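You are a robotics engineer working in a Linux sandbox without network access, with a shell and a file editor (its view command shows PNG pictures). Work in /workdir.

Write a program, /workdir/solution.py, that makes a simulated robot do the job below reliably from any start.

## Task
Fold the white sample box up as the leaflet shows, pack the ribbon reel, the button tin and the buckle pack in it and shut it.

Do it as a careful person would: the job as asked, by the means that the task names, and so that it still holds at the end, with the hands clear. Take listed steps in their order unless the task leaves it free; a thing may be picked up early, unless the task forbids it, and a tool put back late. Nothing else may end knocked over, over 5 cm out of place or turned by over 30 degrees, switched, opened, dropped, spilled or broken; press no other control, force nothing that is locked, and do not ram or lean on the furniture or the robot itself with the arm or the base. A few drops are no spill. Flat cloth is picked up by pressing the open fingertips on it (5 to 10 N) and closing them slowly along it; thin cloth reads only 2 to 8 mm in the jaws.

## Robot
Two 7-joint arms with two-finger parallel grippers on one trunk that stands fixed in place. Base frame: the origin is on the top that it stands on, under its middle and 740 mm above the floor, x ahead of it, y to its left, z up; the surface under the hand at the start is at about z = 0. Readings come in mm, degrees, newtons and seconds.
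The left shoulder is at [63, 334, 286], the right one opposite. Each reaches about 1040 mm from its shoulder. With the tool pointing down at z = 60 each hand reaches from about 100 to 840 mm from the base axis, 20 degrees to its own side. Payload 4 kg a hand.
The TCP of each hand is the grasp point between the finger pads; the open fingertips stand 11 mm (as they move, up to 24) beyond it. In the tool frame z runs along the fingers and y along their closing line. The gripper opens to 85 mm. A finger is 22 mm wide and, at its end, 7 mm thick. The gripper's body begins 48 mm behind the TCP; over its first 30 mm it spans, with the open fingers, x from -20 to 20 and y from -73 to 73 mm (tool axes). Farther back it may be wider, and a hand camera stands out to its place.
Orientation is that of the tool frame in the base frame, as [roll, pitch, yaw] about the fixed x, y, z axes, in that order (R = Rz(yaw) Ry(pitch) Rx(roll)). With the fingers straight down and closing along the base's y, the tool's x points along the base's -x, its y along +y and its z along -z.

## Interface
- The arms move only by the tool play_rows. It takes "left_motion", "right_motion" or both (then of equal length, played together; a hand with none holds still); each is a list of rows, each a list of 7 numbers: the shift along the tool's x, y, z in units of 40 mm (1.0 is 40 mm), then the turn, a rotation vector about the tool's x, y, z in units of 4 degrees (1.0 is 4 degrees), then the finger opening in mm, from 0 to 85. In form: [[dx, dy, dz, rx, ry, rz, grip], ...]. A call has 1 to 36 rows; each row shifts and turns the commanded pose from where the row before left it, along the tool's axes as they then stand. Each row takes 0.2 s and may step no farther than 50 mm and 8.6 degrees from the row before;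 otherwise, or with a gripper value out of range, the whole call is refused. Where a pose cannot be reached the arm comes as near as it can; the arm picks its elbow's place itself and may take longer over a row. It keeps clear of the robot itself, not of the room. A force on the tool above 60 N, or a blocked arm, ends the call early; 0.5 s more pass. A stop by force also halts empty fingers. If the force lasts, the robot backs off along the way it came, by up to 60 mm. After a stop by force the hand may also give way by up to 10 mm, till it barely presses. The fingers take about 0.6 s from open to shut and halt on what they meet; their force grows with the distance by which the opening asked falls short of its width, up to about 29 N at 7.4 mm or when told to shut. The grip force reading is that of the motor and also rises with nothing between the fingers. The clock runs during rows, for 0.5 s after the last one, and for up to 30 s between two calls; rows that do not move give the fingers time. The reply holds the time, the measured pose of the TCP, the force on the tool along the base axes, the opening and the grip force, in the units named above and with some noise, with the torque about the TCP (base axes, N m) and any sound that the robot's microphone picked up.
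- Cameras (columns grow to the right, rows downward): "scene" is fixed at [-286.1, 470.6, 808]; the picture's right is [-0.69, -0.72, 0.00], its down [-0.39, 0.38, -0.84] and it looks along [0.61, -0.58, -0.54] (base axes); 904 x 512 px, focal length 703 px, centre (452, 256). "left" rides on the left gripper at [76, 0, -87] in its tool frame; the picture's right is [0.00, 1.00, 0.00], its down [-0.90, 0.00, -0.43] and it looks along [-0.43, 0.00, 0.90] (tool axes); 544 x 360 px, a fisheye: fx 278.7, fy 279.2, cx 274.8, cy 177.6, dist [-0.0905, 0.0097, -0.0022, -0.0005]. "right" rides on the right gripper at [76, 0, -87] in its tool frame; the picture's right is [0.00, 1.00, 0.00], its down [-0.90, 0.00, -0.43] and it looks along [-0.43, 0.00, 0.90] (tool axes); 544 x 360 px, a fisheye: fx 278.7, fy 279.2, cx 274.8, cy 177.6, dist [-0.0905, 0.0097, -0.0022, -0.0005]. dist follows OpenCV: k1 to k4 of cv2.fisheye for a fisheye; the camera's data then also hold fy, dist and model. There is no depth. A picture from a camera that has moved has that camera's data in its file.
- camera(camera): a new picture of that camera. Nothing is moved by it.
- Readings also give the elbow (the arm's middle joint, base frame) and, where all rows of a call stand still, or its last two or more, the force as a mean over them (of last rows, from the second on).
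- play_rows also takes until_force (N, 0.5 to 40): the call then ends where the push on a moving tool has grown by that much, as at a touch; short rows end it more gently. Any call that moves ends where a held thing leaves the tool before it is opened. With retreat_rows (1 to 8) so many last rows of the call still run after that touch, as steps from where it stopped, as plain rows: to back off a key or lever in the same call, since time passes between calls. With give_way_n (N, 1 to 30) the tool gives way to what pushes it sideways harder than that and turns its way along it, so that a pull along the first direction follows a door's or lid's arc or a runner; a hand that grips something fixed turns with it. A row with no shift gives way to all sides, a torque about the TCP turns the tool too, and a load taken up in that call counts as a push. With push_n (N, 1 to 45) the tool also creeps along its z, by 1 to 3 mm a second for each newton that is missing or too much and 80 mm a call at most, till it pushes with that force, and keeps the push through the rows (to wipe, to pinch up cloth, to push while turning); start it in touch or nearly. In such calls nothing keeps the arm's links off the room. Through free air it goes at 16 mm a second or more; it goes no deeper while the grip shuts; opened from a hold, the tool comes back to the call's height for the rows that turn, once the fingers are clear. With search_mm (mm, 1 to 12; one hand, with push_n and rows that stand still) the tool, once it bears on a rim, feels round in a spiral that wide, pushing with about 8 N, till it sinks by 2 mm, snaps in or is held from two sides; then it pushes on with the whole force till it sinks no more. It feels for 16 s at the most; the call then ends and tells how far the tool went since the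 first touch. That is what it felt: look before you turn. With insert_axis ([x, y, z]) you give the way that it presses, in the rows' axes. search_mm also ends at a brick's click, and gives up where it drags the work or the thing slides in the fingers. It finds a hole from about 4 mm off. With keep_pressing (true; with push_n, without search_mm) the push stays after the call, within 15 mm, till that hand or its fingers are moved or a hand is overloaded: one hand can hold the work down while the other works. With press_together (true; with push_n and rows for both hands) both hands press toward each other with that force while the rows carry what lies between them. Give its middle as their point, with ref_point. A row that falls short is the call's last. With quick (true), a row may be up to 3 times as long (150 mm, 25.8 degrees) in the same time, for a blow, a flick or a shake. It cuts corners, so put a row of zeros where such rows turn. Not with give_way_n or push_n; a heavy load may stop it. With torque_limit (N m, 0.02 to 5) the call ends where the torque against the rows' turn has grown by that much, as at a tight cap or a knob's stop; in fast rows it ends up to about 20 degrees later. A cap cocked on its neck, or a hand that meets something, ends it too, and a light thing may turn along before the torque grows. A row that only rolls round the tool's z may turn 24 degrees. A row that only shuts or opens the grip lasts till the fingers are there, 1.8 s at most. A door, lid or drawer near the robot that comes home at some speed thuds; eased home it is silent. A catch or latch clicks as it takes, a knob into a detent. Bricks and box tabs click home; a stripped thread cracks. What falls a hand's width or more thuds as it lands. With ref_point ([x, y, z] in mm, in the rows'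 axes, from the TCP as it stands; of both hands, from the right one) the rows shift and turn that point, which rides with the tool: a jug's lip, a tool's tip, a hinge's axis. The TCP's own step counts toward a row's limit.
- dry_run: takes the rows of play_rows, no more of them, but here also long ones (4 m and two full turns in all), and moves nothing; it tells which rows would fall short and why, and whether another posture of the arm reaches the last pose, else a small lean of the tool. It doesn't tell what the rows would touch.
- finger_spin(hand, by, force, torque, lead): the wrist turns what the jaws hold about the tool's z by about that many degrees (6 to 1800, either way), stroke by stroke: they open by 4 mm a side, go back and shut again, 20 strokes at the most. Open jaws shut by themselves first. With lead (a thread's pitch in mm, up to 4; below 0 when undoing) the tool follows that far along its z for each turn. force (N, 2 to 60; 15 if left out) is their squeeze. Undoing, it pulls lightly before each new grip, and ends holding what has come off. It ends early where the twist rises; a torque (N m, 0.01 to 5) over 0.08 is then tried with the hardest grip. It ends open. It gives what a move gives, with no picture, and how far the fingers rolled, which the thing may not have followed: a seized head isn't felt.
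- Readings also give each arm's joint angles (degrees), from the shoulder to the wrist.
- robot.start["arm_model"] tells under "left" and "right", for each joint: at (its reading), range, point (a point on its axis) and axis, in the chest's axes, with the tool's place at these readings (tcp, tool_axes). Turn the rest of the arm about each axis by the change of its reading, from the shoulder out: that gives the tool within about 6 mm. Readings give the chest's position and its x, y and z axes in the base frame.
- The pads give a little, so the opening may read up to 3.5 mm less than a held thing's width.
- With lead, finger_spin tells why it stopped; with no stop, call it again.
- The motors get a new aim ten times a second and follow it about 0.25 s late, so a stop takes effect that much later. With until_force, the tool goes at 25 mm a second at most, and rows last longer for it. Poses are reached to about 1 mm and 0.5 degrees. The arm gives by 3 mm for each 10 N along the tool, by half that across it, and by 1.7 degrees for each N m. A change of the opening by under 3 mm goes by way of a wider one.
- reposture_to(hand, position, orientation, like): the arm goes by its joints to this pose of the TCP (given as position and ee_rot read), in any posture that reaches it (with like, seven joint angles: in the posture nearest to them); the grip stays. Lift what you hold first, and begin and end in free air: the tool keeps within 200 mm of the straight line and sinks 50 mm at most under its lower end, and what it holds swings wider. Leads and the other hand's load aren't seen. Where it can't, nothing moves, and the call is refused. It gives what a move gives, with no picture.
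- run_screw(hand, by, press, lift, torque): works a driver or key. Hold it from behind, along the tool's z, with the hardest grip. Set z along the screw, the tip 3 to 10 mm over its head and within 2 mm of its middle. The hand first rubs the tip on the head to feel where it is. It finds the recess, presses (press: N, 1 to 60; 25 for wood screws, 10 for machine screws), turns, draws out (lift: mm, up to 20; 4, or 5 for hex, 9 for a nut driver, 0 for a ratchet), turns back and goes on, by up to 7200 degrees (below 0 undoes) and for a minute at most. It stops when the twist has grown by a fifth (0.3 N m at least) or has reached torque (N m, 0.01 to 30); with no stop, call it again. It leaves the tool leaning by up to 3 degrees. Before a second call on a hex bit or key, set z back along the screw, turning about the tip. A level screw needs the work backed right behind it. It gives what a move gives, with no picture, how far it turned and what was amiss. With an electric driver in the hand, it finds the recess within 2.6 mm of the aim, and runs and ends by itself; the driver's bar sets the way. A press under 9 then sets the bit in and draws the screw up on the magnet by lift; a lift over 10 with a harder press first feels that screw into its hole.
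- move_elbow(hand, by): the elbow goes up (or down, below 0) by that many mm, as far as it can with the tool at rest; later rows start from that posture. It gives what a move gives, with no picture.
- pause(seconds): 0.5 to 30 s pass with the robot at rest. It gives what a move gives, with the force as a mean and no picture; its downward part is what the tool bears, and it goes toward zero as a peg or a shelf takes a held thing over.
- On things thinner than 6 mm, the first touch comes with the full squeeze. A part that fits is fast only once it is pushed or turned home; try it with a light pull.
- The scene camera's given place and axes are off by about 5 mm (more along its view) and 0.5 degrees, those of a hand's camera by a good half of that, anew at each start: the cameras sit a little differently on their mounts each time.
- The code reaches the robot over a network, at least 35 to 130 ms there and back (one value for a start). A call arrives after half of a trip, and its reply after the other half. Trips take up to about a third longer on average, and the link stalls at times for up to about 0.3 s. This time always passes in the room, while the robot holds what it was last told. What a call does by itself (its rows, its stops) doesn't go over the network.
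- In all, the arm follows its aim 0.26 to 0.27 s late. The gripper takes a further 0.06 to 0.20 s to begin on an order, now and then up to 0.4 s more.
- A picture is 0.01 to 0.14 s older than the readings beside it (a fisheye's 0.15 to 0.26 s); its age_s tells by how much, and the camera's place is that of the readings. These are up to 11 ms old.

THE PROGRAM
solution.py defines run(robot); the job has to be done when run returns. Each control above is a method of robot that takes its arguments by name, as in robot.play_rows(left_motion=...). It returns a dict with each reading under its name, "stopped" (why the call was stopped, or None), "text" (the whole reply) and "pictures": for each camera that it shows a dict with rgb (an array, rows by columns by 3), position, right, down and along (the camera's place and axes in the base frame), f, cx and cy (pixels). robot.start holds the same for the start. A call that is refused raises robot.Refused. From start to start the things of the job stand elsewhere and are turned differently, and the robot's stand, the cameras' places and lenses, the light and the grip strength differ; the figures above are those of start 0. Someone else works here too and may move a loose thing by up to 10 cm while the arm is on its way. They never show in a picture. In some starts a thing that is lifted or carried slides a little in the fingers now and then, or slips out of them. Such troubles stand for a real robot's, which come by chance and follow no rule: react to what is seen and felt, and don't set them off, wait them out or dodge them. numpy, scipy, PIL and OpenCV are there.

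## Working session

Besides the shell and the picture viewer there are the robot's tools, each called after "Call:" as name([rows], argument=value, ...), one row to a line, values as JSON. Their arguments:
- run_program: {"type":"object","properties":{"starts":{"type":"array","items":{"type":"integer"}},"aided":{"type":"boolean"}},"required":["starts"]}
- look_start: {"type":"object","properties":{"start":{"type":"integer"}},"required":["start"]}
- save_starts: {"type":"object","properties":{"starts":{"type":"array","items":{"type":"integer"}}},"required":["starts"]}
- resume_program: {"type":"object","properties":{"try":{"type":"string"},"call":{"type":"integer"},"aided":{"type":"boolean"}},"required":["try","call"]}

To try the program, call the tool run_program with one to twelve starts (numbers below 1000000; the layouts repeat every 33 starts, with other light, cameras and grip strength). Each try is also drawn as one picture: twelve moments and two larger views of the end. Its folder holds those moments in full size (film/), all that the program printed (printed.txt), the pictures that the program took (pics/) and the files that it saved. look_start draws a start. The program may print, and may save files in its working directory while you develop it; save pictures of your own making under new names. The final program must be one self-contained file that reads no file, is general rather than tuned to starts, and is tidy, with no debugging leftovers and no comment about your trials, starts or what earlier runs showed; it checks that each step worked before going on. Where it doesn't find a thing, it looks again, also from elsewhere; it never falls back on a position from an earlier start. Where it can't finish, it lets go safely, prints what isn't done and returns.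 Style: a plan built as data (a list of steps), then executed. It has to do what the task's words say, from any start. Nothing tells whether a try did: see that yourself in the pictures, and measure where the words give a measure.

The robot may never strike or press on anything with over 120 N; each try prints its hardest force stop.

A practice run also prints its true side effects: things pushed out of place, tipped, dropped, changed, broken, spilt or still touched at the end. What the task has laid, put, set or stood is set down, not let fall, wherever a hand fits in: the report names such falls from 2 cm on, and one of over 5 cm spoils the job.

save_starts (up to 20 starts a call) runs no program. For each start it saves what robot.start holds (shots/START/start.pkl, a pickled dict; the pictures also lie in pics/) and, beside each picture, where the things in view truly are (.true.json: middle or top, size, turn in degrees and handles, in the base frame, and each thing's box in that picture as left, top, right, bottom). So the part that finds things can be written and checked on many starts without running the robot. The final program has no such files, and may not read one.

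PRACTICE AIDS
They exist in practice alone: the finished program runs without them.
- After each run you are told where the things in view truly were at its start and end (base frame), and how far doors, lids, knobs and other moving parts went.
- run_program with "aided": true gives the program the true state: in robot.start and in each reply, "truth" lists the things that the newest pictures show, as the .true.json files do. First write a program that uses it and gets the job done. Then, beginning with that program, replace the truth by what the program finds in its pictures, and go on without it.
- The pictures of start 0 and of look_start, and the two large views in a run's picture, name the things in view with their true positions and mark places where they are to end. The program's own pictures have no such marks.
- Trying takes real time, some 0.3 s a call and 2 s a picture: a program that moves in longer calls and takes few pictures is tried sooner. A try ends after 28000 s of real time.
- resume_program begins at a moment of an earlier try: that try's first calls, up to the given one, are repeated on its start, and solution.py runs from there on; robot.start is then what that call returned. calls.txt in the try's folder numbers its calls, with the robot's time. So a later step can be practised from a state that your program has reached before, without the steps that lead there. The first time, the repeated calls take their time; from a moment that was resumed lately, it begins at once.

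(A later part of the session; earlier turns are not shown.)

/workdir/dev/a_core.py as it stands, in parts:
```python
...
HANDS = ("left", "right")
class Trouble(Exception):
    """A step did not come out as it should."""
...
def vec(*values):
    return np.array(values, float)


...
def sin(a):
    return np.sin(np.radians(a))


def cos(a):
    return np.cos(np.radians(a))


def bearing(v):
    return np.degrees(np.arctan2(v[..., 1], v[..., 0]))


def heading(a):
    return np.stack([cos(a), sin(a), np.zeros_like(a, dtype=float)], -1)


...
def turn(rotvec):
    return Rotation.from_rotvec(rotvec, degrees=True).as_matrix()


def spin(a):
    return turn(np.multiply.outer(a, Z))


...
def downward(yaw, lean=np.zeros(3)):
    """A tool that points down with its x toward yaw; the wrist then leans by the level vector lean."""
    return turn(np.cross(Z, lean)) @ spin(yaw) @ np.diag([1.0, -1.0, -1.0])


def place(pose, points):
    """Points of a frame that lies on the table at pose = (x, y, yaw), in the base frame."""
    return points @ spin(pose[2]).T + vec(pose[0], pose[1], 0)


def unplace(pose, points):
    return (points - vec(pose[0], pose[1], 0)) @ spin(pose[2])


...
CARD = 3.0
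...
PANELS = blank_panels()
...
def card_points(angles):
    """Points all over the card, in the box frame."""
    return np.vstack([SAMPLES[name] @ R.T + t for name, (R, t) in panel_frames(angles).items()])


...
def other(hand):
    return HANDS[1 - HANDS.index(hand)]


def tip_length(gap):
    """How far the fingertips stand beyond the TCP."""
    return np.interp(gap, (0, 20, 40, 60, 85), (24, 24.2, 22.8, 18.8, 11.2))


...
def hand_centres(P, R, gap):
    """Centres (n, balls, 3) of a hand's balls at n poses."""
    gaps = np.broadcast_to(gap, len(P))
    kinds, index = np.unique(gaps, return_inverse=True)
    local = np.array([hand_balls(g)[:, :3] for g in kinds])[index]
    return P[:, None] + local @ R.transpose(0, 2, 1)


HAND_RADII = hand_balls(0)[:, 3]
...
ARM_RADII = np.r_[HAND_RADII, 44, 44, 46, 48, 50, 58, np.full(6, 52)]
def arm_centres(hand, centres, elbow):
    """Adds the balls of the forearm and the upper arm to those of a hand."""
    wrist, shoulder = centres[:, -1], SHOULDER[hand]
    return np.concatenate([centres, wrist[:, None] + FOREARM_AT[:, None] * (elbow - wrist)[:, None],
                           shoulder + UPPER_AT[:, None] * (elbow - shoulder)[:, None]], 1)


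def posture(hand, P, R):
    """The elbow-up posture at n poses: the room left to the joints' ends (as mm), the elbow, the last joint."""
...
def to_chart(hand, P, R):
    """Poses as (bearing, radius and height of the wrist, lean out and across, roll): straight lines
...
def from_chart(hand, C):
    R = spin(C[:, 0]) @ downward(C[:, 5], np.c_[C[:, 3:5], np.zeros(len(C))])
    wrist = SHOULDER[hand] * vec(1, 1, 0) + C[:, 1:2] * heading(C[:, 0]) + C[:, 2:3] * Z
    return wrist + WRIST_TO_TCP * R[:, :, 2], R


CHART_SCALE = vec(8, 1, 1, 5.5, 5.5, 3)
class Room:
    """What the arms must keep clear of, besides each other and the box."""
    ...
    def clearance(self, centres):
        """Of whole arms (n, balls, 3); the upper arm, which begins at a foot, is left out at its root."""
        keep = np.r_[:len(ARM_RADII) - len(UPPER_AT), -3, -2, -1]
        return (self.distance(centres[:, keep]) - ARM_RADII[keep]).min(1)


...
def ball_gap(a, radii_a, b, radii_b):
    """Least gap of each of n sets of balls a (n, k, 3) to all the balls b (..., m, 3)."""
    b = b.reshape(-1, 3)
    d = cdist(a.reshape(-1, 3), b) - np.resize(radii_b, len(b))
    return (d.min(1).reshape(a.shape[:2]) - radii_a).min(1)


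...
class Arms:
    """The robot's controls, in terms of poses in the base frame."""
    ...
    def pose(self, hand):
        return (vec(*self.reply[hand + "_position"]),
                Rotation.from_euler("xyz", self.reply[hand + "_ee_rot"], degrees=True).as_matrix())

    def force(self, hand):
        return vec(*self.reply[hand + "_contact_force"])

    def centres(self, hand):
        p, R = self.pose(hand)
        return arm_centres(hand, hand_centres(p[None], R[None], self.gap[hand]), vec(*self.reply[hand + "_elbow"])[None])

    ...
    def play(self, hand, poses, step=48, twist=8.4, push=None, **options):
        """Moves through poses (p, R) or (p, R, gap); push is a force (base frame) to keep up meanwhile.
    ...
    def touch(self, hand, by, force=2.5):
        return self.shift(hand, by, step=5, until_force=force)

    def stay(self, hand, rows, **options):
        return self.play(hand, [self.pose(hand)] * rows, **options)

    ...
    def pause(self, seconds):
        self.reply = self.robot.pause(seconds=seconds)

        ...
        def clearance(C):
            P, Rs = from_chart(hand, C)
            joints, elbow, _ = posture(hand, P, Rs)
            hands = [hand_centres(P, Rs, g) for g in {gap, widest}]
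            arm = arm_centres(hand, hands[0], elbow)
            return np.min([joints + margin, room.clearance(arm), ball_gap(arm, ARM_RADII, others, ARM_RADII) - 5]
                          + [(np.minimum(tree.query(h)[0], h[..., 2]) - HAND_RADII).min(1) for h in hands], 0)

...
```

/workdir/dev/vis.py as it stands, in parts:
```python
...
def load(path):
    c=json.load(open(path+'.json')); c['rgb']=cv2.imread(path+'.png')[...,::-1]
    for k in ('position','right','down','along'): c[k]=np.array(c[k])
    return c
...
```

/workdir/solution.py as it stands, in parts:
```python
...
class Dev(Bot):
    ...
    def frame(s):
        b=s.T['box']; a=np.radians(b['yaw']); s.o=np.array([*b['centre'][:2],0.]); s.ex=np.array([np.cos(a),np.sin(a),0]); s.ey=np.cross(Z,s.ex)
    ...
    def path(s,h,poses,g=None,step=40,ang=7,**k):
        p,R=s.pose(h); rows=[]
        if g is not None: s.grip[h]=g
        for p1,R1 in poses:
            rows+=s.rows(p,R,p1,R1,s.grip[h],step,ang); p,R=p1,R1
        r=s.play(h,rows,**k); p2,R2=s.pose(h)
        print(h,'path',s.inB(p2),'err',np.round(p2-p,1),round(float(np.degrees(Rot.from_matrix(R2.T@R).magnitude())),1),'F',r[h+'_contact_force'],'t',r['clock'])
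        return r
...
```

View /workdir/pics/leaf2.png

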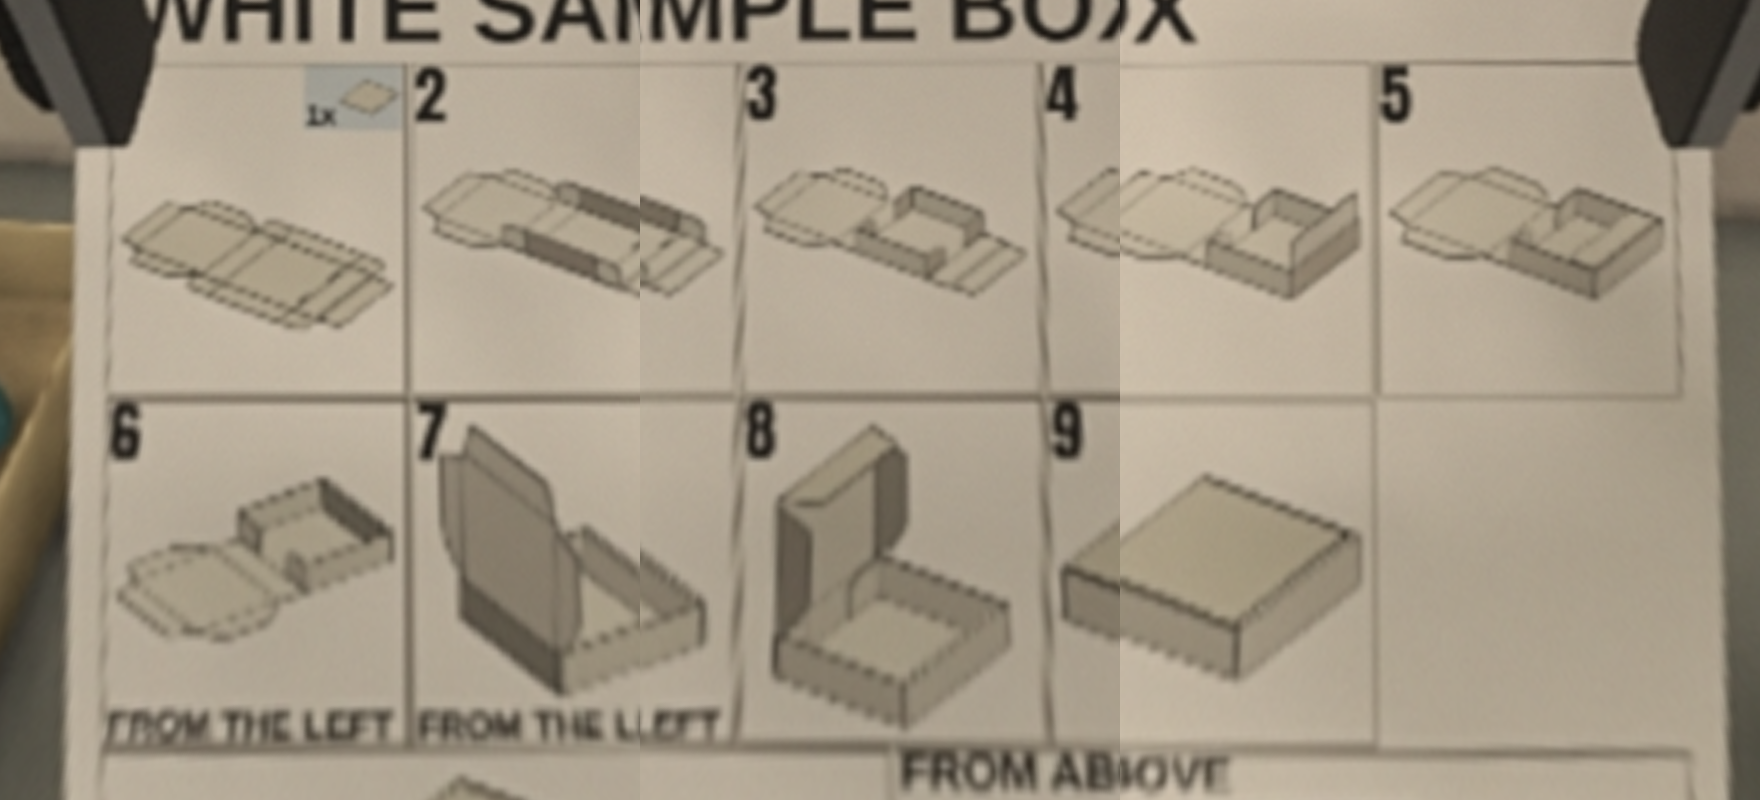

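View /workdir/pics/blank.png

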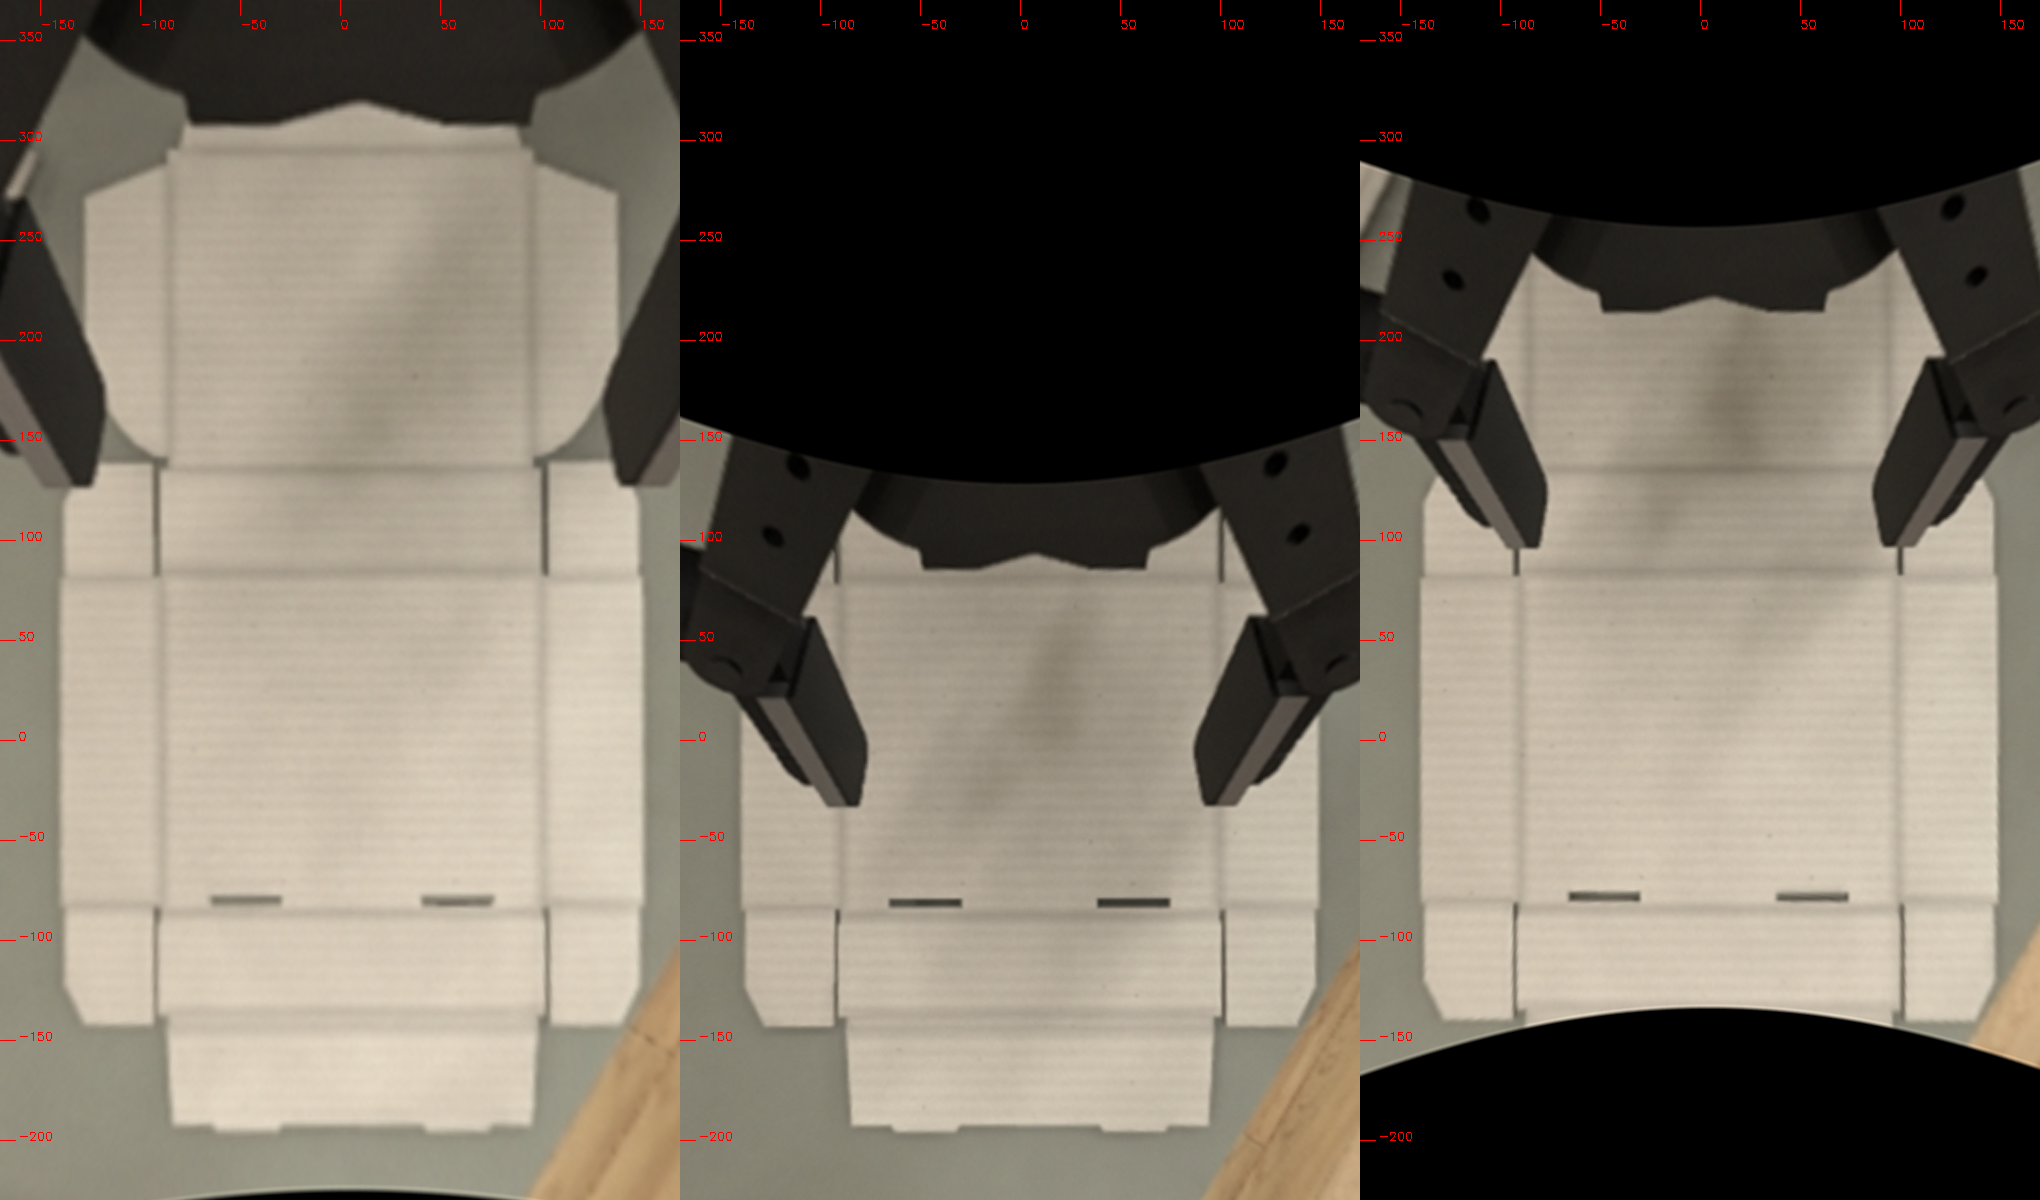

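```bash
cd /workdir; cat > dev/layouts.py <<'EOF'
import json,glob,numpy as np
def layout(n):
    T={}
    for f in glob.glob(f'/workdir/shots/{n}/pics/000_*.true.json'):
        for t in json.load(open(f))['things']: T[t['name']]=t
    return T
STARTS=[n if n!=8 else 41 for n in range(33)]
if __name__=='__main__':
    for n in STARTS:
        T=layout(n); f=lambda k:(T[k]['centre'][:2],T[k]['yaw']) if k in T else None
        print(n,f('white sample box'),f('sample box leaflet'),f('ribbon reel'),f('button tin'),f('buckle pack'),[ (k,T[k].get('centre')) for k in T if 'sample box' not in k and k not in('ribbon reel','button tin','buckle pack')])
EOF
python3 dev/layouts.py
```

```text
0 ([462.0, -267.0], 12.0) ([281.0, -534.0], 152.0) ([793.0, -621.0], 44.0) ([735.0, -559.0], 44.0) ([667.0, -488.0], 44.0) []
1 ([501.0, -284.0], 76.0) ([270.0, -575.0], 139.0) ([707.0, -631.0], -23.0) ([740.0, -553.0], -23.0) ([779.0, -462.0], -23.0) [('teal t-shirt', [549.0, -871.0, 36.0]), ('sample basket', [552.0, -862.0, 30.0])]
2 ([184.0, 99.0], -10.0) None ([252.0, -173.0], 81.0) ([168.0, -160.0], 81.0) ([72.0, -145.0], 81.0) []
3 ([295.0, 423.0], 140.0) ([533.0, 176.0], -138.0) ([529.0, 639.0], -120.0) ([602.0, 596.0], -120.0) ([686.0, 546.0], -120.0) []
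4 ([331.0, 439.0], 144.0) ([545.0, 176.0], -145.0) ([553.0, 717.0], -131.0) ([618.0, 661.0], -131.0) ([692.0, 597.0], -131.0) [('trimmings board', [625.0, 655.0, 5.0])]
5 ([321.0, 434.0], 105.0) ([553.0, 112.0], -121.0) ([478.0, 697.0], -135.0) ([538.0, 637.0], -135.0) ([607.0, 568.0], -135.0) [('trimmings board', [545.0, 630.0, 5.0])]
6 ([327.0, 454.0], 103.0) ([531.0, 201.0], -137.0) ([534.0, 698.0], -124.0) ([604.0, 650.0], -124.0) ([685.0, 595.0], -124.0) [('checked neckerchief', [228.0, -255.0, 21.0])]
7 ([299.0, 420.0], 130.0) ([549.0, 117.0], -123.0) ([701.0, 564.0], 29.0) ([659.0, 639.0], 29.0) ([612.0, 724.0], 29.0) []
41 ([313.0, 459.0], 122.0) ([487.0, 147.0], -140.0) ([497.0, 667.0], -140.0) ([551.0, 602.0], -140.0) ([615.0, 527.0], -140.0) [('trimmings board', [558.0, 594.0, 5.0])]
9 ([162.0, -147.0], -165.0) ([522.0, -162.0], -110.0) ([256.0, 179.0], 105.0) ([174.0, 157.0], 105.0) ([79.0, 131.0], 105.0) [('teal t-shirt', [527.0, 304.0, 36.0]), ('sample basket', [520.0, 300.0, 30.0]), ('trimmings board', [164.0, 154.0, 5.0])]
10 ([124.0, 124.0], 118.0) ([380.0, -97.0], -147.0) ([327.0, 296.0], 23.0) ([294.0, 375.0], 23.0) ([255.0, 465.0], 23.0) [('trimmings board', [290.0, 384.0, 5.0]), ('teal t-shirt', [659.0, 195.0, 36.0])]
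11 ([168.0, 135.0], 9.0) None ([266.0, -120.0], 114.0) ([188.0, -155.0], 114.0) ([99.0, -195.0], 114.0) [('trimmings board', [179.0, -159.0, 5.0])]
12 ([374.0, 369.0], 115.0) ([607.0, 181.0], -121.0) ([599.0, 705.0], -127.0) ([667.0, 654.0], -127.0) ([746.0, 596.0], -127.0) []
13 ([216.0, 144.0], 11.0) None ([237.0, -158.0], 86.0) ([152.0, -152.0], 86.0) ([55.0, -145.0], 86.0) [('trimmings board', [142.0, -151.0, 5.0])]
14 ([40.0, -162.0], 5.0) None ([202.0, -506.0], 158.0) ([170.0, -585.0], 158.0) ([133.0, -676.0], 158.0) [('trimmings board', [166.0, -594.0, 5.0]), ('teal t-shirt', [-278.0, -654.0, 36.0])]
15 ([342.0, 368.0], 135.0) ([543.0, 127.0], -119.0) ([604.0, 579.0], 21.0) ([574.0, 658.0], 21.0) ([539.0, 750.0], 21.0) [('trimmings board', [570.0, 668.0, 5.0])]
16 ([106.0, 166.0], -10.0) None ([234.0, -118.0], 99.0) ([150.0, -132.0], 99.0) ([53.0, -147.0], 99.0) [('trimmings board', [140.0, -133.0, 5.0])]
17 ([267.0, -305.0], 11.0) None ([283.0, -792.0], 32.0) ([238.0, -720.0], 32.0) ([186.0, -637.0], 32.0) [('teal t-shirt', [-128.0, -804.0, 36.0]), ('sample basket', [-120.0, -800.0, 30.0]), ('trimmings board', [232.0, -712.0, 5.0])]
18 ([198.0, -115.0], -179.0) ([472.0, -141.0], -97.0) ([88.0, 169.0], -100.0) ([172.0, 155.0], -100.0) ([268.0, 138.0], -100.0) [('teal t-shirt', [528.0, 304.0, 36.0]), ('sample basket', [520.0, 300.0, 30.0])]
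19 ([265.0, 145.0], -5.0) None ([53.0, -144.0], -110.0) ([133.0, -173.0], -110.0) ([225.0, -206.0], -110.0) []
20 ([322.0, 443.0], 119.0) ([547.0, 159.0], -120.0) ([510.0, 713.0], -150.0) ([552.0, 639.0], -150.0) ([600.0, 554.0], -150.0) [('trimmings board', [557.0, 631.0, 5.0]), ('checked neckerchief', [228.0, -255.0, 21.0])]
21 ([439.0, -273.0], 64.0) ([265.0, -572.0], 117.0) ([764.0, -409.0], 139.0) ([709.0, -474.0], 139.0) ([645.0, -548.0], 139.0) [('teal t-shirt', [549.0, -871.0, 36.0]), ('sample basket', [552.0, -863.0, 30.0]), ('trimmings board', [703.0, -481.0, 5.0])]
22 ([120.0, 161.0], 176.0) ([502.0, 124.0], -110.0) ([213.0, 630.0], -165.0) ([235.0, 547.0], -165.0) ([261.0, 453.0], -165.0) [('teal t-shirt', [528.0, 604.0, 36.0]), ('sample basket', [520.0, 600.0, 30.0]), ('trimmings board', [238.0, 538.0, 5.0])]
23 ([242.0, 109.0], 16.0) None ([250.0, -190.0], 87.0) ([165.0, -185.0], 87.0) ([67.0, -179.0], 87.0) [('trimmings board', [155.0, -184.0, 5.0])]
24 ([313.0, 445.0], 142.0) ([580.0, 182.0], -131.0) ([729.0, 587.0], 49.0) ([665.0, 643.0], 49.0) ([591.0, 707.0], 49.0) [('trimmings board', [658.0, 649.0, 5.0]), ('checked neckerchief', [228.0, -255.0, 21.0])]
25 ([504.0, -284.0], 29.0) ([249.0, -569.0], 148.0) ([742.0, -441.0], 125.0) ([673.0, -490.0], 125.0) ([593.0, -547.0], 125.0) []
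26 ([288.0, 441.0], 121.0) ([529.0, 180.0], -131.0) ([628.0, 611.0], 48.0) ([566.0, 668.0], 48.0) ([493.0, 735.0], 48.0) [('trimmings board', [558.0, 675.0, 5.0]), ('checked neckerchief', [228.0, -255.0, 21.0])]
27 ([447.0, -323.0], 69.0) ([263.0, -600.0], 137.0) ([914.0, -548.0], 54.0) ([846.0, -498.0], 54.0) ([767.0, -440.0], 54.0) []
28 ([499.0, -244.0], 6.0) ([278.0, -593.0], 136.0) ([788.0, -525.0], 122.0) ([716.0, -570.0], 122.0) ([633.0, -622.0], 122.0) []
29 ([521.0, -331.0], 11.0) ([279.0, -523.0], 118.0) ([684.0, -570.0], -46.0) ([745.0, -510.0], -46.0) ([815.0, -442.0], -46.0) []
30 ([214.0, 146.0], 10.0) None ([234.0, -208.0], 88.0) ([149.0, -204.0], 88.0) ([51.0, -200.0], 88.0) []
31 ([111.0, 131.0], 128.0) ([339.0, -110.0], -130.0) ([461.0, 431.0], 110.0) ([381.0, 402.0], 110.0) ([289.0, 368.0], 110.0) [('trimmings board', [372.0, 398.0, 5.0]), ('teal t-shirt', [659.0, 195.0, 36.0]), ('sample basket', [651.0, 198.0, 30.0])]
32 ([577.0, -276.0], 34.0) ([311.0, -511.0], 153.0) ([806.0, -451.0], 130.0) ([741.0, -506.0], 130.0) ([666.0, -569.0], 130.0) [('teal t-shirt', [549.0, -871.0, 36.0]), ('sample basket', [552.0, -862.0, 30.0])]
```

View /workdir/pics/maps.png

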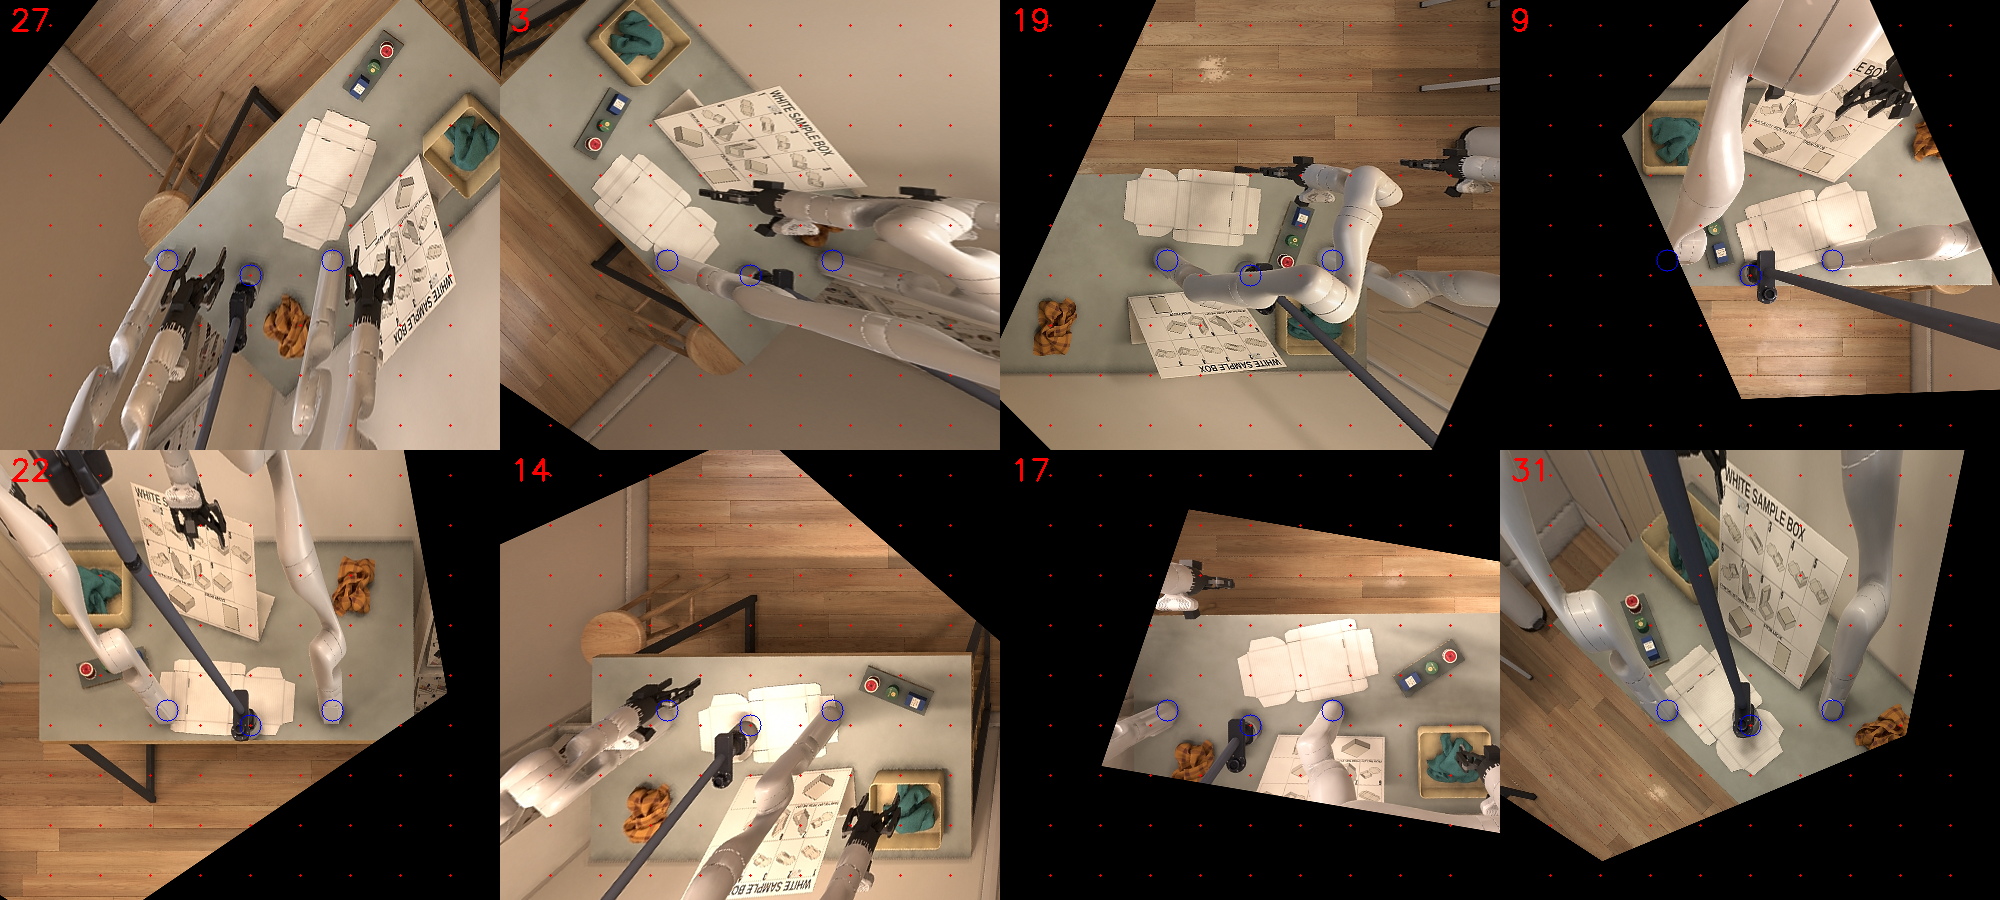

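```bash
cd /workdir; cat > dev/b_ways.py <<'EOF'


# ---------------------------------------------------------------- ways to do a stroke

class Way:
    """One way to do a stroke: named runs of poses (p, R, gap) in the box frame, and what speaks against it."""

    def __init__(self, cost, **runs):
        self.cost, self.runs = cost, runs
        poses = [pose for run in runs.values() for pose in run[:-1:3] + run[-1:]]
        self.P, self.R, self.gaps = (np.array(column) for column in zip(*poses))
        self.centres = hand_centres(self.P, self.R, self.gaps)


class Finger:
    """The part of a hand that pushes: the pad of the hinder finger, or the narrow side of the shut fingers."""

    def __init__(self, toward, roll, back=0, side=0, gap=0):
        self.gap = float(gap)
        self.R = turn(toward * side) @ turn(np.cross(toward, Z) * back) @ downward(bearing(toward) + roll)
        ahead = toward @ self.R
        if roll % 180:
            edge = [(x, -np.sign(ahead[1]) * gap / 2, tip_length(gap)) for x in (-11, 11)]
        else:
            edge = [(11 * np.sign(ahead[0]), y, tip_length(gap)) for y in (-7, 7)]
        edge = np.array(edge) @ self.R.T
        self.reach = edge.mean(0)
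        self.reach[2] = edge[:, 2].min()

    def at(self, point):
        return point - self.reach, self.R, self.gap


def crease_of(name):
    """The middle of a panel's crease, the direction into the panel and its width, in the flat blank."""
    _, point, outward, outline = PANELS[name]
    return point + CARD / 2 * Z, outward, ((outline - point[:2]) @ outward[:2]).max()


def swung(outward, angle):
    return cos(angle) * outward + sin(angle) * Z


def lift_runs(finger, crease, outward, width, up_to):
    """Down beside a flat panel's edge, against it, and up with it."""
    foot = crease * vec(1, 1, 0) + width * outward
    return dict(near=[finger.at(foot + 12 * outward + 25 * Z), finger.at(foot + 9 * outward + 4 * Z)],
                lift=[finger.at(crease + width * swung(outward, a) - CARD / 2 * Z) for a in np.arange(0, up_to + 1, 3)])


def fold_ways(name, places, up_to):
    """Ways to lift a flat panel by its edge and to bend it over."""
    crease, outward, width = crease_of(name)
    ways = []
    for shift in places:
        point = crease + shift * np.cross(Z, outward)
        for roll in (90, -90):
            for back, side in ((14, 0),):
                finger = Finger(-outward, roll, back, side, 30)
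                over = []
                for a in np.r_[np.arange(46, up_to, 8), up_to]:
                    r = np.interp(a, (42, 70), (width, width - 12))
                    if a < 90 - back:
                        tip = point + width * swung(outward, a) - (width - r) * swung(outward, 90 - back)
                    else:
                        tip = point + r * swung(outward, a)
                    over.append(finger.at(tip + CARD / 2 * swung(outward, a - 90)))
                away = [finger.at(tip + 45 * Z + 25 * outward)]
                ways.append(Way(abs(side) / 10, **lift_runs(finger, point, outward, width, 42), over=over, away=away))
    return ways


def hold_ways(points, leans=(0, 12, 24, 36)):
    """Ways to press on the card with the shut fingers."""
    ways = []
    corners = np.array([(x, y, 24) for x in (-11, 11) for y in (-7, 7)])
    for lean in leans:
        for toward in np.arange(0, 360, 30) if lean else [0]:
            for roll in np.arange(0, 360, 45):
                R = downward(toward + roll, lean * heading(toward))
                reach = R @ (24 * Z) * vec(1, 1, 0) + (corners @ R.T)[:, 2].min() * Z
                ways += [Way(lean / 20, down=[(p - reach - h * R[:, 2], R, 0.0) for h in (40, 0)]) for p in points]
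    return ways


def clear_of(ways, card, margin, skip=0):
    """The ways whose hand, but for its first balls, keeps off these points of the card."""
    tree = cKDTree(card)
    return [w for w in ways if (tree.query(w.centres[:, skip:])[0] - HAND_RADII[skip:]).min() > margin]


def shortfall(value, wanted):
    """What it costs to have less room than wanted; with none at all it can't be done."""
    return np.where(value > 0, 4 * np.clip(1 - value / wanted, 0, 1) ** 2, np.inf)


def rate(hand, ways, pose, room):
    """For a hand and the box at pose: (cost, way, balls of the arm) of the ways that can be done, best first."""
    starts = np.cumsum([0] + [len(w.P) for w in ways])
    P = place(pose, np.vstack([w.P for w in ways]))
    joints, elbow, _ = posture(hand, P, spin(pose[2]) @ np.vstack([w.R for w in ways]))
    cost = vec(*[w.cost for w in ways]) + shortfall(np.minimum.reduceat(joints, starts[:-1]), 30)
    rated = []
    live = np.flatnonzero(np.isfinite(cost))
    if len(live):
        rows = np.concatenate([np.arange(starts[i], starts[i + 1]) for i in live])
        balls = arm_centres(hand, place(pose, np.vstack([ways[i].centres for i in live])), elbow[rows])
        cuts = np.cumsum([0] + [len(ways[i].P) for i in live])
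        cost = cost[live] + shortfall(np.minimum.reduceat(room.clearance(balls), cuts[:-1]) - 10, 30)
        rated = [(c, ways[i], balls[a:b]) for c, i, a, b in zip(cost, live, cuts, cuts[1:]) if np.isfinite(c)]
    return sorted(rated, key=lambda entry: entry[0])


def pair_up(ways, holds, pose, room, held=None, enough=0):
    """The cheapest (cost, worker, way, hold) of all; held = (hand, hold) costs less, as it is there already."""
    best = (np.inf, None, None, None)
    for worker in HANDS:
        strokes = rate(worker, ways, pose, room)
        if not strokes or strokes[0][0] >= best[0]:
            continue
        helps = [(cost + 3, hold, balls) for cost, hold, balls in rate(other(worker), holds, pose, room)]
        if held and held[0] != worker:
            helps = [(0.0, hold, balls) for _, hold, balls in rate(held[0], [held[1]], pose, room)] + helps
        if not helps:
            continue
        help_cost = vec(*[entry[0] for entry in helps])
        help_balls = np.array([entry[2][-1] for entry in helps])
        for cost, way, balls in strokes:
            hopeful = np.flatnonzero(cost + help_cost < best[0])
            for some in np.array_split(hopeful, len(hopeful) // 60 + 1):
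                some = some[cost + help_cost[some] < best[0]]
                if len(some):
                    gaps = ball_gap(help_balls[some], ARM_RADII, balls, ARM_RADII)
                    total = cost + help_cost[some] + shortfall(gaps - 20, 30)
                    if total.min() < best[0]:
                        best = (total.min(), worker, way, helps[some[total.argmin()]][1])
            if best[0] < enough:
                return best
    return best
EOF
cat > dev/c_job.py <<'EOF'


# ---------------------------------------------------------------- the job

class Job:
    def __init__(self, robot):
        self.arms = Arms(robot)
        self.room = Room()
        self.box = None
        self.angles = {}
        self.held = None

    def card(self):
        return place(self.box, card_points(self.angles))

    def posed(self, run, by=np.zeros(3)):
        """Poses of the box frame in the base frame."""
        return [(place(self.box, p) + by, spin(self.box[2]) @ R, gap) for p, R, gap in run]

    def go(self, hand, p, R, gap):
        """Brings a hand to a pose through free air."""
        arms = self.arms
        route = arms.route(hand, p, R, gap, self.room, self.card())
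        if route is None and not (self.held and self.held[0] != hand):
            self.park(other(hand))
            route = arms.route(hand, p, R, gap, self.room, self.card())
        if route is None:
            raise Trouble(f"there is no free path for the {hand} hand")
        if arms.play(hand, [(*pose, gap) for pose in route]):
            raise Trouble(f"the {hand} hand met something on its way")
        arms.reach(hand, p, R, 2.5)

    def park(self, hand, keep_off=None):
        """Takes a hand up and out of the other one's way."""
        arms = self.arms
        here = to_chart(hand, *(v[None] for v in arms.pose(hand)))[0]
        C = np.array([(azimuth, radius, height, 0, 0, np.clip(here[5], -120, 120))
                      for azimuth in np.arange(-100, 101, 10) for radius in (300, 380, 460, 540)
                      for height in (500, 600, 700)])
        P, R = from_chart(hand, C)
        joints, elbow, _ = posture(hand, P, R)
        balls = arm_centres(hand, hand_centres(P, R, arms.gap[hand]), elbow)
        others = arms.centres(other(hand))
        others = others if keep_off is None else np.vstack([others, keep_off])
        cost = (np.linalg.norm((C - here) * CHART_SCALE, axis=1) / 200 + shortfall(joints, 30)
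                + shortfall(self.room.clearance(balls) - 25, 40)
                + 3 * shortfall(ball_gap(balls, ARM_RADII, others, ARM_RADII) - 40, 120))
        for i in np.argsort(cost)[:8]:
            route = arms.route(hand, P[i], R[i], arms.gap[hand], self.room, self.card())
            if np.isfinite(cost[i]) and route is not None:
                arms.play(hand, route)
                return

    def make_room(self, hand, way):
        """Parks the other hand if it is where this one has to work."""
        balls = rate(hand, [way], self.box, self.room)[0][2]
        if ball_gap(self.arms.centres(other(hand)), ARM_RADII, balls, ARM_RADII)[0] < 60:
            self.park(other(hand), balls)

    def let_go(self):
        if self.held:
            hand, self.held = self.held[0], None
            self.arms.shift(hand, -45 * self.arms.pose(hand)[1][:, 2])

    def hold(self, hand, way, force):
        """Presses the card down and keeps it so."""
        arms = self.arms
        if self.held == (hand, way):
            return
        self.let_go()
        self.make_room(hand, way)
        above, (p, R, _) = self.posed(way.runs["down"])
        self.go(hand, *above)
        arms.play(hand, [(p + 4 * Z, R)])
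        arms.touch(hand, -12 * Z)
        arms.stay(hand, 4, push=-force * Z, keep_pressing=True)
        self.held = hand, way

    def begin(self, ways, holds, force=20):
        """Picks the hands and a way, holds the box down and brings the working hand to the way's start."""
        held = self.held if self.held and self.held[1] in holds else None
        cost, hand, way, hold = pair_up(ways, holds, self.box, self.room, held)
        if hand is None:
            raise Trouble("the hands can't get at it")
        self.hold(other(hand), hold, force)
        self.go(hand, *self.posed(next(iter(way.runs.values())))[0])
        return hand, way

    def lift_edge(self, hand, way, inward, force):
        """Feels for a flat panel's edge and carries it up by friction; returns how far off the edge was."""
        arms = self.arms
        p, R, _ = self.posed(way.runs["near"])[-1]
        arms.reach(hand, p, R)
        arms.touch(hand, -6 * Z, 2)
        if not arms.touch(hand, 22 * inward, 3):
            raise Trouble("the edge was not felt")
        off = arms.pose(hand)[0] - self.posed(way.runs["lift"])[0][0]
        lift = self.posed(way.runs["lift"], off + inward)
        arms.play(hand, lift[:1] * 3 + lift, push=force * inward)
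        return (off @ inward) * inward

    def fold(self, name, ways, holds, wait):
        arms = self.arms
        hand, way = self.begin(ways, holds)
        off = self.lift_edge(hand, way, spin(self.box[2]) @ -PANELS[name][2], 10)
        self.note("lifted", hand, off)
        arms.play(hand, self.posed(way.runs["over"], off))
        arms.pause(wait)
        self.note("over", hand)
        arms.play(hand, self.posed(way.runs["away"], off))
        self.note("away", hand)
EOF
cat > dev/z_dev.py <<'EOF'


# ================================================================ development glue
import pickle, base64, time
np.set_printoptions(precision=1, suppress=True, linewidth=200)
SHORT = {"front wall": "front", "wall top": "top", "inner wall": "inner", "back wall": "back", "lid flap": "flap",
         "left lid wing": "left wing", "right lid wing": "right wing", "": "box"}


class Spy:
    """Counts the calls and keeps the truth."""
    def __init__(self, robot, count=0):
        self.r, self.count, self.T, self.Refused, self.start = robot, count, {}, robot.Refused, robot.start
        self.keep(robot.start)

    def keep(self, reply):
        self.seen = set()
        for t in reply.get("truth") or []:
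            n = t["name"].replace("white sample box", "").strip()
            self.T[SHORT.get(n, n)] = t
            self.seen.add(SHORT.get(n, n))

    def __getattr__(self, name):
        def call(**k):
            reply = getattr(self.r, name)(**k)
            self.count += 1
            self.keep(reply)
            text = reply.get("text", "")
            if reply.get("stopped") and "as was asked" not in reply["stopped"]:
                print("   STOP", self.count, reply["stopped"])
            for word in ("click", "thud", "crack", "short", "sound", "heard"):
                if word in text:
                    i = text.index(word)
                    print("   TEXT", self.count, text[max(0, i - 80):i + 100].replace("\n", " | "))
                    break
            return reply
        return call


class DevJob(Job):
    def from_truth(self):
        T = self.arms.robot.T
        self.box = vec(*T["box"]["centre"][:2], T["box"]["yaw"])
        self.angles = {n: t["now"] for n, t in T.items() if "now" in t}
        if "sample box leaflet" in T:
            t = T["sample box leaflet"]
            self.room.leaflet = vec(*place((*t["centre"][:2], t["yaw"]), -96 * Y)[:2], t["yaw"])

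    def note(self, what, hand=None, *more):
        spy, arms = self.arms.robot, self.arms
        b = spy.T["box"]
        s = f"[{spy.count} t{arms.reply['clock']:.0f}] {what}"
        if hand:
            s += f" {hand} tcp{unplace(self.box, arms.pose(hand)[0])} F{arms.force(hand) @ spin(self.box[2])}"
        print(s, *more, "|", b["centre"], b["yaw"], b["tilt"],
              " ".join(f"{''.join(w[0] for w in n.split()) if ' ' in n else n}={t['now']:.0f}{'' if n in spy.seen else '?'}"
                       for n, t in spy.T.items() if abs(t.get("now", 0)) > 0.9))

    def save(self, name):
        spy = self.arms.robot
        held = self.held and (self.held[0], self.held[1].runs)
        state = dict(count=spy.count, T=spy.T, box=self.box, angles=self.angles, held=held, gap=self.arms.gap,
                     room=self.room.__dict__, extra=getattr(self, "extra", None))
        pickle.dump(state, open(f"state_{name}.pkl", "wb"))
        print(f"=== saved {name} at call {spy.count}")


def make_job(robot):
    state = pickle.loads(base64.b64decode(STATE)) if STATE else None
    job = DevJob(Spy(robot, state["count"] if state else 0))
    if state:
        job.arms.robot.T = {**state["T"], **job.arms.robot.T}
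        job.box, job.angles, job.arms.gap, job.extra = state["box"], state["angles"], state["gap"], state["extra"]
        job.room.__dict__.update(state["room"])
        job.held = state["held"] and (state["held"][0], Way(0, **state["held"][1]))
    return job
EOF
cat > dev/mk.sh <<'EOF'
#!/bin/bash
# usage: mk.sh experiment.py [state.pkl]
cd /workdir
{ cat dev/a_core.py dev/b_ways.py dev/c_job.py dev/z_dev.py; echo; if [ -n "$2" ]; then echo "STATE = '$(base64 -w0 $2)'"; python3 -c "import pickle,sys;print('resume at call',pickle.load(open('$2','rb'))['count'],file=sys.stderr)"; else echo "STATE = None"; fi; cat dev/$1; } > solution.py
python3 -c "import solution"
EOF
chmod +x dev/mk.sh
cat > dev/x1.py <<'EOF'
def run(robot):
    job = make_job(robot); job.from_truth()
    holds = hold_ways([vec(x, y, CARD) for x, y in ((0, 0), (0, 50), (0, -50), (-45, 0), (45, 0))])
    for name in ("right side", "left side"):
        t = time.process_time()
        ways = fold_ways(name, (0, -40, 40), 138)
        card = np.vstack([card_points({**job.angles, name: a}) for a in (60, 90, 115, 140)])
        good = clear_of(holds, card[card[:, 2] > 8], 4)
        print(len(ways), len(good), time.process_time() - t)
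        job.fold(name, ways, good, 3)
        job.from_truth()
        job.save(name.replace(" ", "_"))
EOF
dev/mk.sh x1.py
cat > /tmp/t1.py <<'EOF'
import sys; sys.path[:0]=['/workdir','/workdir/dev']
from solution import *
from layouts import *
t=time.time(); holds = hold_ways([vec(x, y, CARD) for x, y in ((0, 0), (0, 50), (0, -50), (-45, 0), (45, 0))]); print(len(holds),time.time()-t)
for n in (0,19,28,13):
    T=layout(n); b=T['white sample box']; pose=vec(*b['centre'][:2],b['yaw']); room=Room()
    if 'sample box leaflet' in T:
        t=T['sample box leaflet']; room.leaflet=vec(*place((*t["centre"][:2], t["yaw"]), -96 * Y)[:2], t["yaw"])
    for name in ('right side','left side'):
        t=time.time()
        c,h,w,ho=pair_up(fold_ways(name,(0,-40,40),138),holds,pose,room)
        print(n,name,c,h,ho and ho.P[-1],ho and ho.R[-1][:,2].round(2),time.time()-t)
EOF
python3 /tmp/t1.py
```

```text
1480 0.06283378601074219
0 right side 3.6120182768426483 right [-2.5 54.3 29.1] [ 0.1 -0.2 -1. ] 0.09369897842407227
0 left side 6.2863249960581475 left [ -7.1 -62.2  28.9] [ 0.3  0.5 -0.8] 0.17887282371520996
19 right side 3.6840293418550436 left [ -2.5 -54.3  29.1] [ 0.1  0.2 -1. ] 0.2896420955657959
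19 left side 3.996477427116963 right [49.3  2.5 29.1] [-0.2 -0.1 -1. ] 0.03580069541931152
28 right side 3.6120182768426488 right [-2.5 54.3 29.1] [ 0.1 -0.2 -1. ] 0.08021354675292969
28 left side 4.249190347301924 left [  4.9 -58.5  29.4] [-0.2  0.3 -0.9] 0.1599266529083252
13 right side 3.6120182768426488 left [ -2.5 -54.3  29.1] [ 0.1  0.2 -1. ] 0.23654675483703613
13 left side 6.046007848364621 right [53.5  4.9 29.4] [-0.3 -0.2 -0.9] 0.03808116912841797
```

Call:
run_program(starts=[28], aided=true)

```text
start 28: the program ran to its end; ended at 63 s after 29 calls; force stops 0; side effects: trim box is still touched; picture: runs/014_start28/film.png
truly, at the start (base frame, mm): white sample box middle [499.0, -244.0, 2.0], turned 6.0 degrees; ribbon reel middle [788.0, -525.0, 19.0], turned 122.0 degrees; white sample box inside top [499.0, -243.0, 3.0], turned 6.0 degrees; button tin middle [716.0, -570.0, 18.0], turned 122.0 degrees; buckle pack middle [633.0, -622.0, 18.0], turned 122.0 degrees; white sample box left lid wing middle [364.0, -35.0, 2.0], turned to 0.0 degrees (shut 90.0, open 0.0); white sample box lid middle [476.0, -26.0, 2.0], turned to -0.0 degrees (shut 90.0, open 0.0); white sample box left back ear middle [366.0, -146.0, 2.0], turned to 0.0 degrees (shut 90.0, open 0.0); white sample box lid flap middle [465.0, 76.0, 2.0], turned to 0.0 degrees (shut 90.0, open 0.0); white sample box back wall middle [487.0, -133.0, 2.0], turned to -0.0 degrees (shut 90.0, open 0.0); sample box leaflet middle [278.0, -593.0, 133.0], turned 136.0 degrees; white sample box right lid wing middle [587.0, -11.0, 2.0], turned to 0.0 degrees (shut 90.0, open 0.0); white sample box left front ear middle [389.0, -369.0, 2.0], turned to -0.0 degrees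 (shut 90.0, open 0.0); white sample box inner wall middle [517.0, -413.0, 2.0], turned to -0.0 degrees (shut 90.0, open 0.0); white sample box left side middle [377.0, -257.0, 2.0], turned to -0.0 degrees (shut 90.0, open 0.0); white sample box wall top middle [514.0, -385.0, 2.0], turned to -0.0 degrees (shut 90.0, open 0.0)
truly, at the end (base frame, mm): white sample box middle [506.0, -248.0, 2.0], turned 3.0 degrees; ribbon reel middle [788.0, -525.0, 19.0], turned 122.0 degrees; white sample box inside top [506.0, -247.0, 3.0], turned 3.0 degrees; button tin middle [716.0, -570.0, 18.0], turned 122.0 degrees; buckle pack middle [633.0, -622.0, 18.0], turned 122.0 degrees; white sample box front wall middle [513.0, -360.0, 2.0], turned to 0.0 degrees (shut 90.0, open 0.0); white sample box wall top middle [515.0, -389.0, 2.0], turned to -0.0 degrees (shut 90.0, open 0.0); white sample box left side middle [384.0, -256.0, 2.0], turned to 0.0 degrees (shut 90.0, open 0.0); white sample box inner wall middle [516.0, -418.0, 2.0], turned to -0.0 degrees (shut 90.0, open 0.0); white sample box left back ear middle [378.0, -144.0, 2.0], turned to 0.1 degrees (shut 90.0, open 0.0); white sample box right front ear middle [635.0, -353.0, 2.0], turned to 0.0 degrees (shut 90.0, open 0.0); white sample box right side middle [628.0, -241.0, 2.0], turned to 0.1 degrees (shut 90.0, open 0.0); white sample box left front ear middle [391.0, -368.0, 2.0], turned to 0.0 degrees (shut 90.0, open 0.0); white sample box back wall middle [500.0, -136.0, 2.0], turned to 0.0 degrees (shut 90.0, open 0.0); white sample box left lid wing middle [382.0, -33.0, 2.0], turned to 0.0 degrees (shut 90.0, open 0.0); white sample box right back ear middle [621.0, -130.0, 2.0], turned to 0.1 degrees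 (shut 90.0, open 0.0)
truly, parts that move: white sample box left lid wing turns from 90 (shut) to 0 (open) degrees: 0 at the start, 0 to 0 on the way, 0 at the end; white sample box lid turns from 90 (shut) to 0 (open) degrees: -0 at the start, -0.2 to -0 on the way, -0 at the end; white sample box left back ear turns from 90 (shut) to 0 (open) degrees: 0 at the start, 0 to 0.1 on the way, 0.1 at the end; white sample box lid flap turns from 90 (shut) to 0 (open) degrees: 0 at the start, 0 to 0 on the way, 0 at the end; white sample box back wall turns from 90 (shut) to 0 (open) degrees: -0 at the start, -0 to 0.2 on the way, 0 at the end; white sample box right lid wing turns from 90 (shut) to 0 (open) degrees: 0 at the start, 0 to 0 on the way, -0 at the end; white sample box left front ear turns from 90 (shut) to 0 (open) degrees: -0 at the start, -0 to -0 on the way, 0 at the end; white sample box inner wall turns from 90 (shut) to 0 (open) degrees: -0 at the start, -0 to -0 on the way, -0 at the end
6 1154 0.051923969999999986
[11 t25] lifted right tcp[ 87.7 -40.8  63. ] F[-0.  -0.3  1.3] [-0.1 -0.   0. ] | [499.0, -248.0, 2.0] 5.0 0 
[13 t32] over right tcp[ 59.4 -39.8  55.5] F[0.5 0.6 1.3] | [499.0, -248.0, 2.0] 5.0 0 
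[14 t33] away right tcp[ 82.9 -40.   99. ] F[ 0.   0.3 -1.2] | [499.0, -248.0, 2.0] 5.0 0 
=== saved right_side at call 14
6 1154 0.048574919999999966
[26 t55] lifted left tcp[-82.7  39.9  61.7] F[ 0.1  0.2 -0.1] [1.3 0.1 0. ] | [506.0, -248.0, 2.0] 3.0 0 
[28 t62] over left tcp[-57.9  39.2  56.4] F[-0.  -0.1 -0.5] | [506.0, -248.0, 2.0] 3.0 0 
[29 t63] away left tcp[-82.4  40.8  98.8] F[ 0.2 -0.   1.1] | [506.0, -248.0, 2.0] 3.0 0 
=== saved left_side at call 29
```

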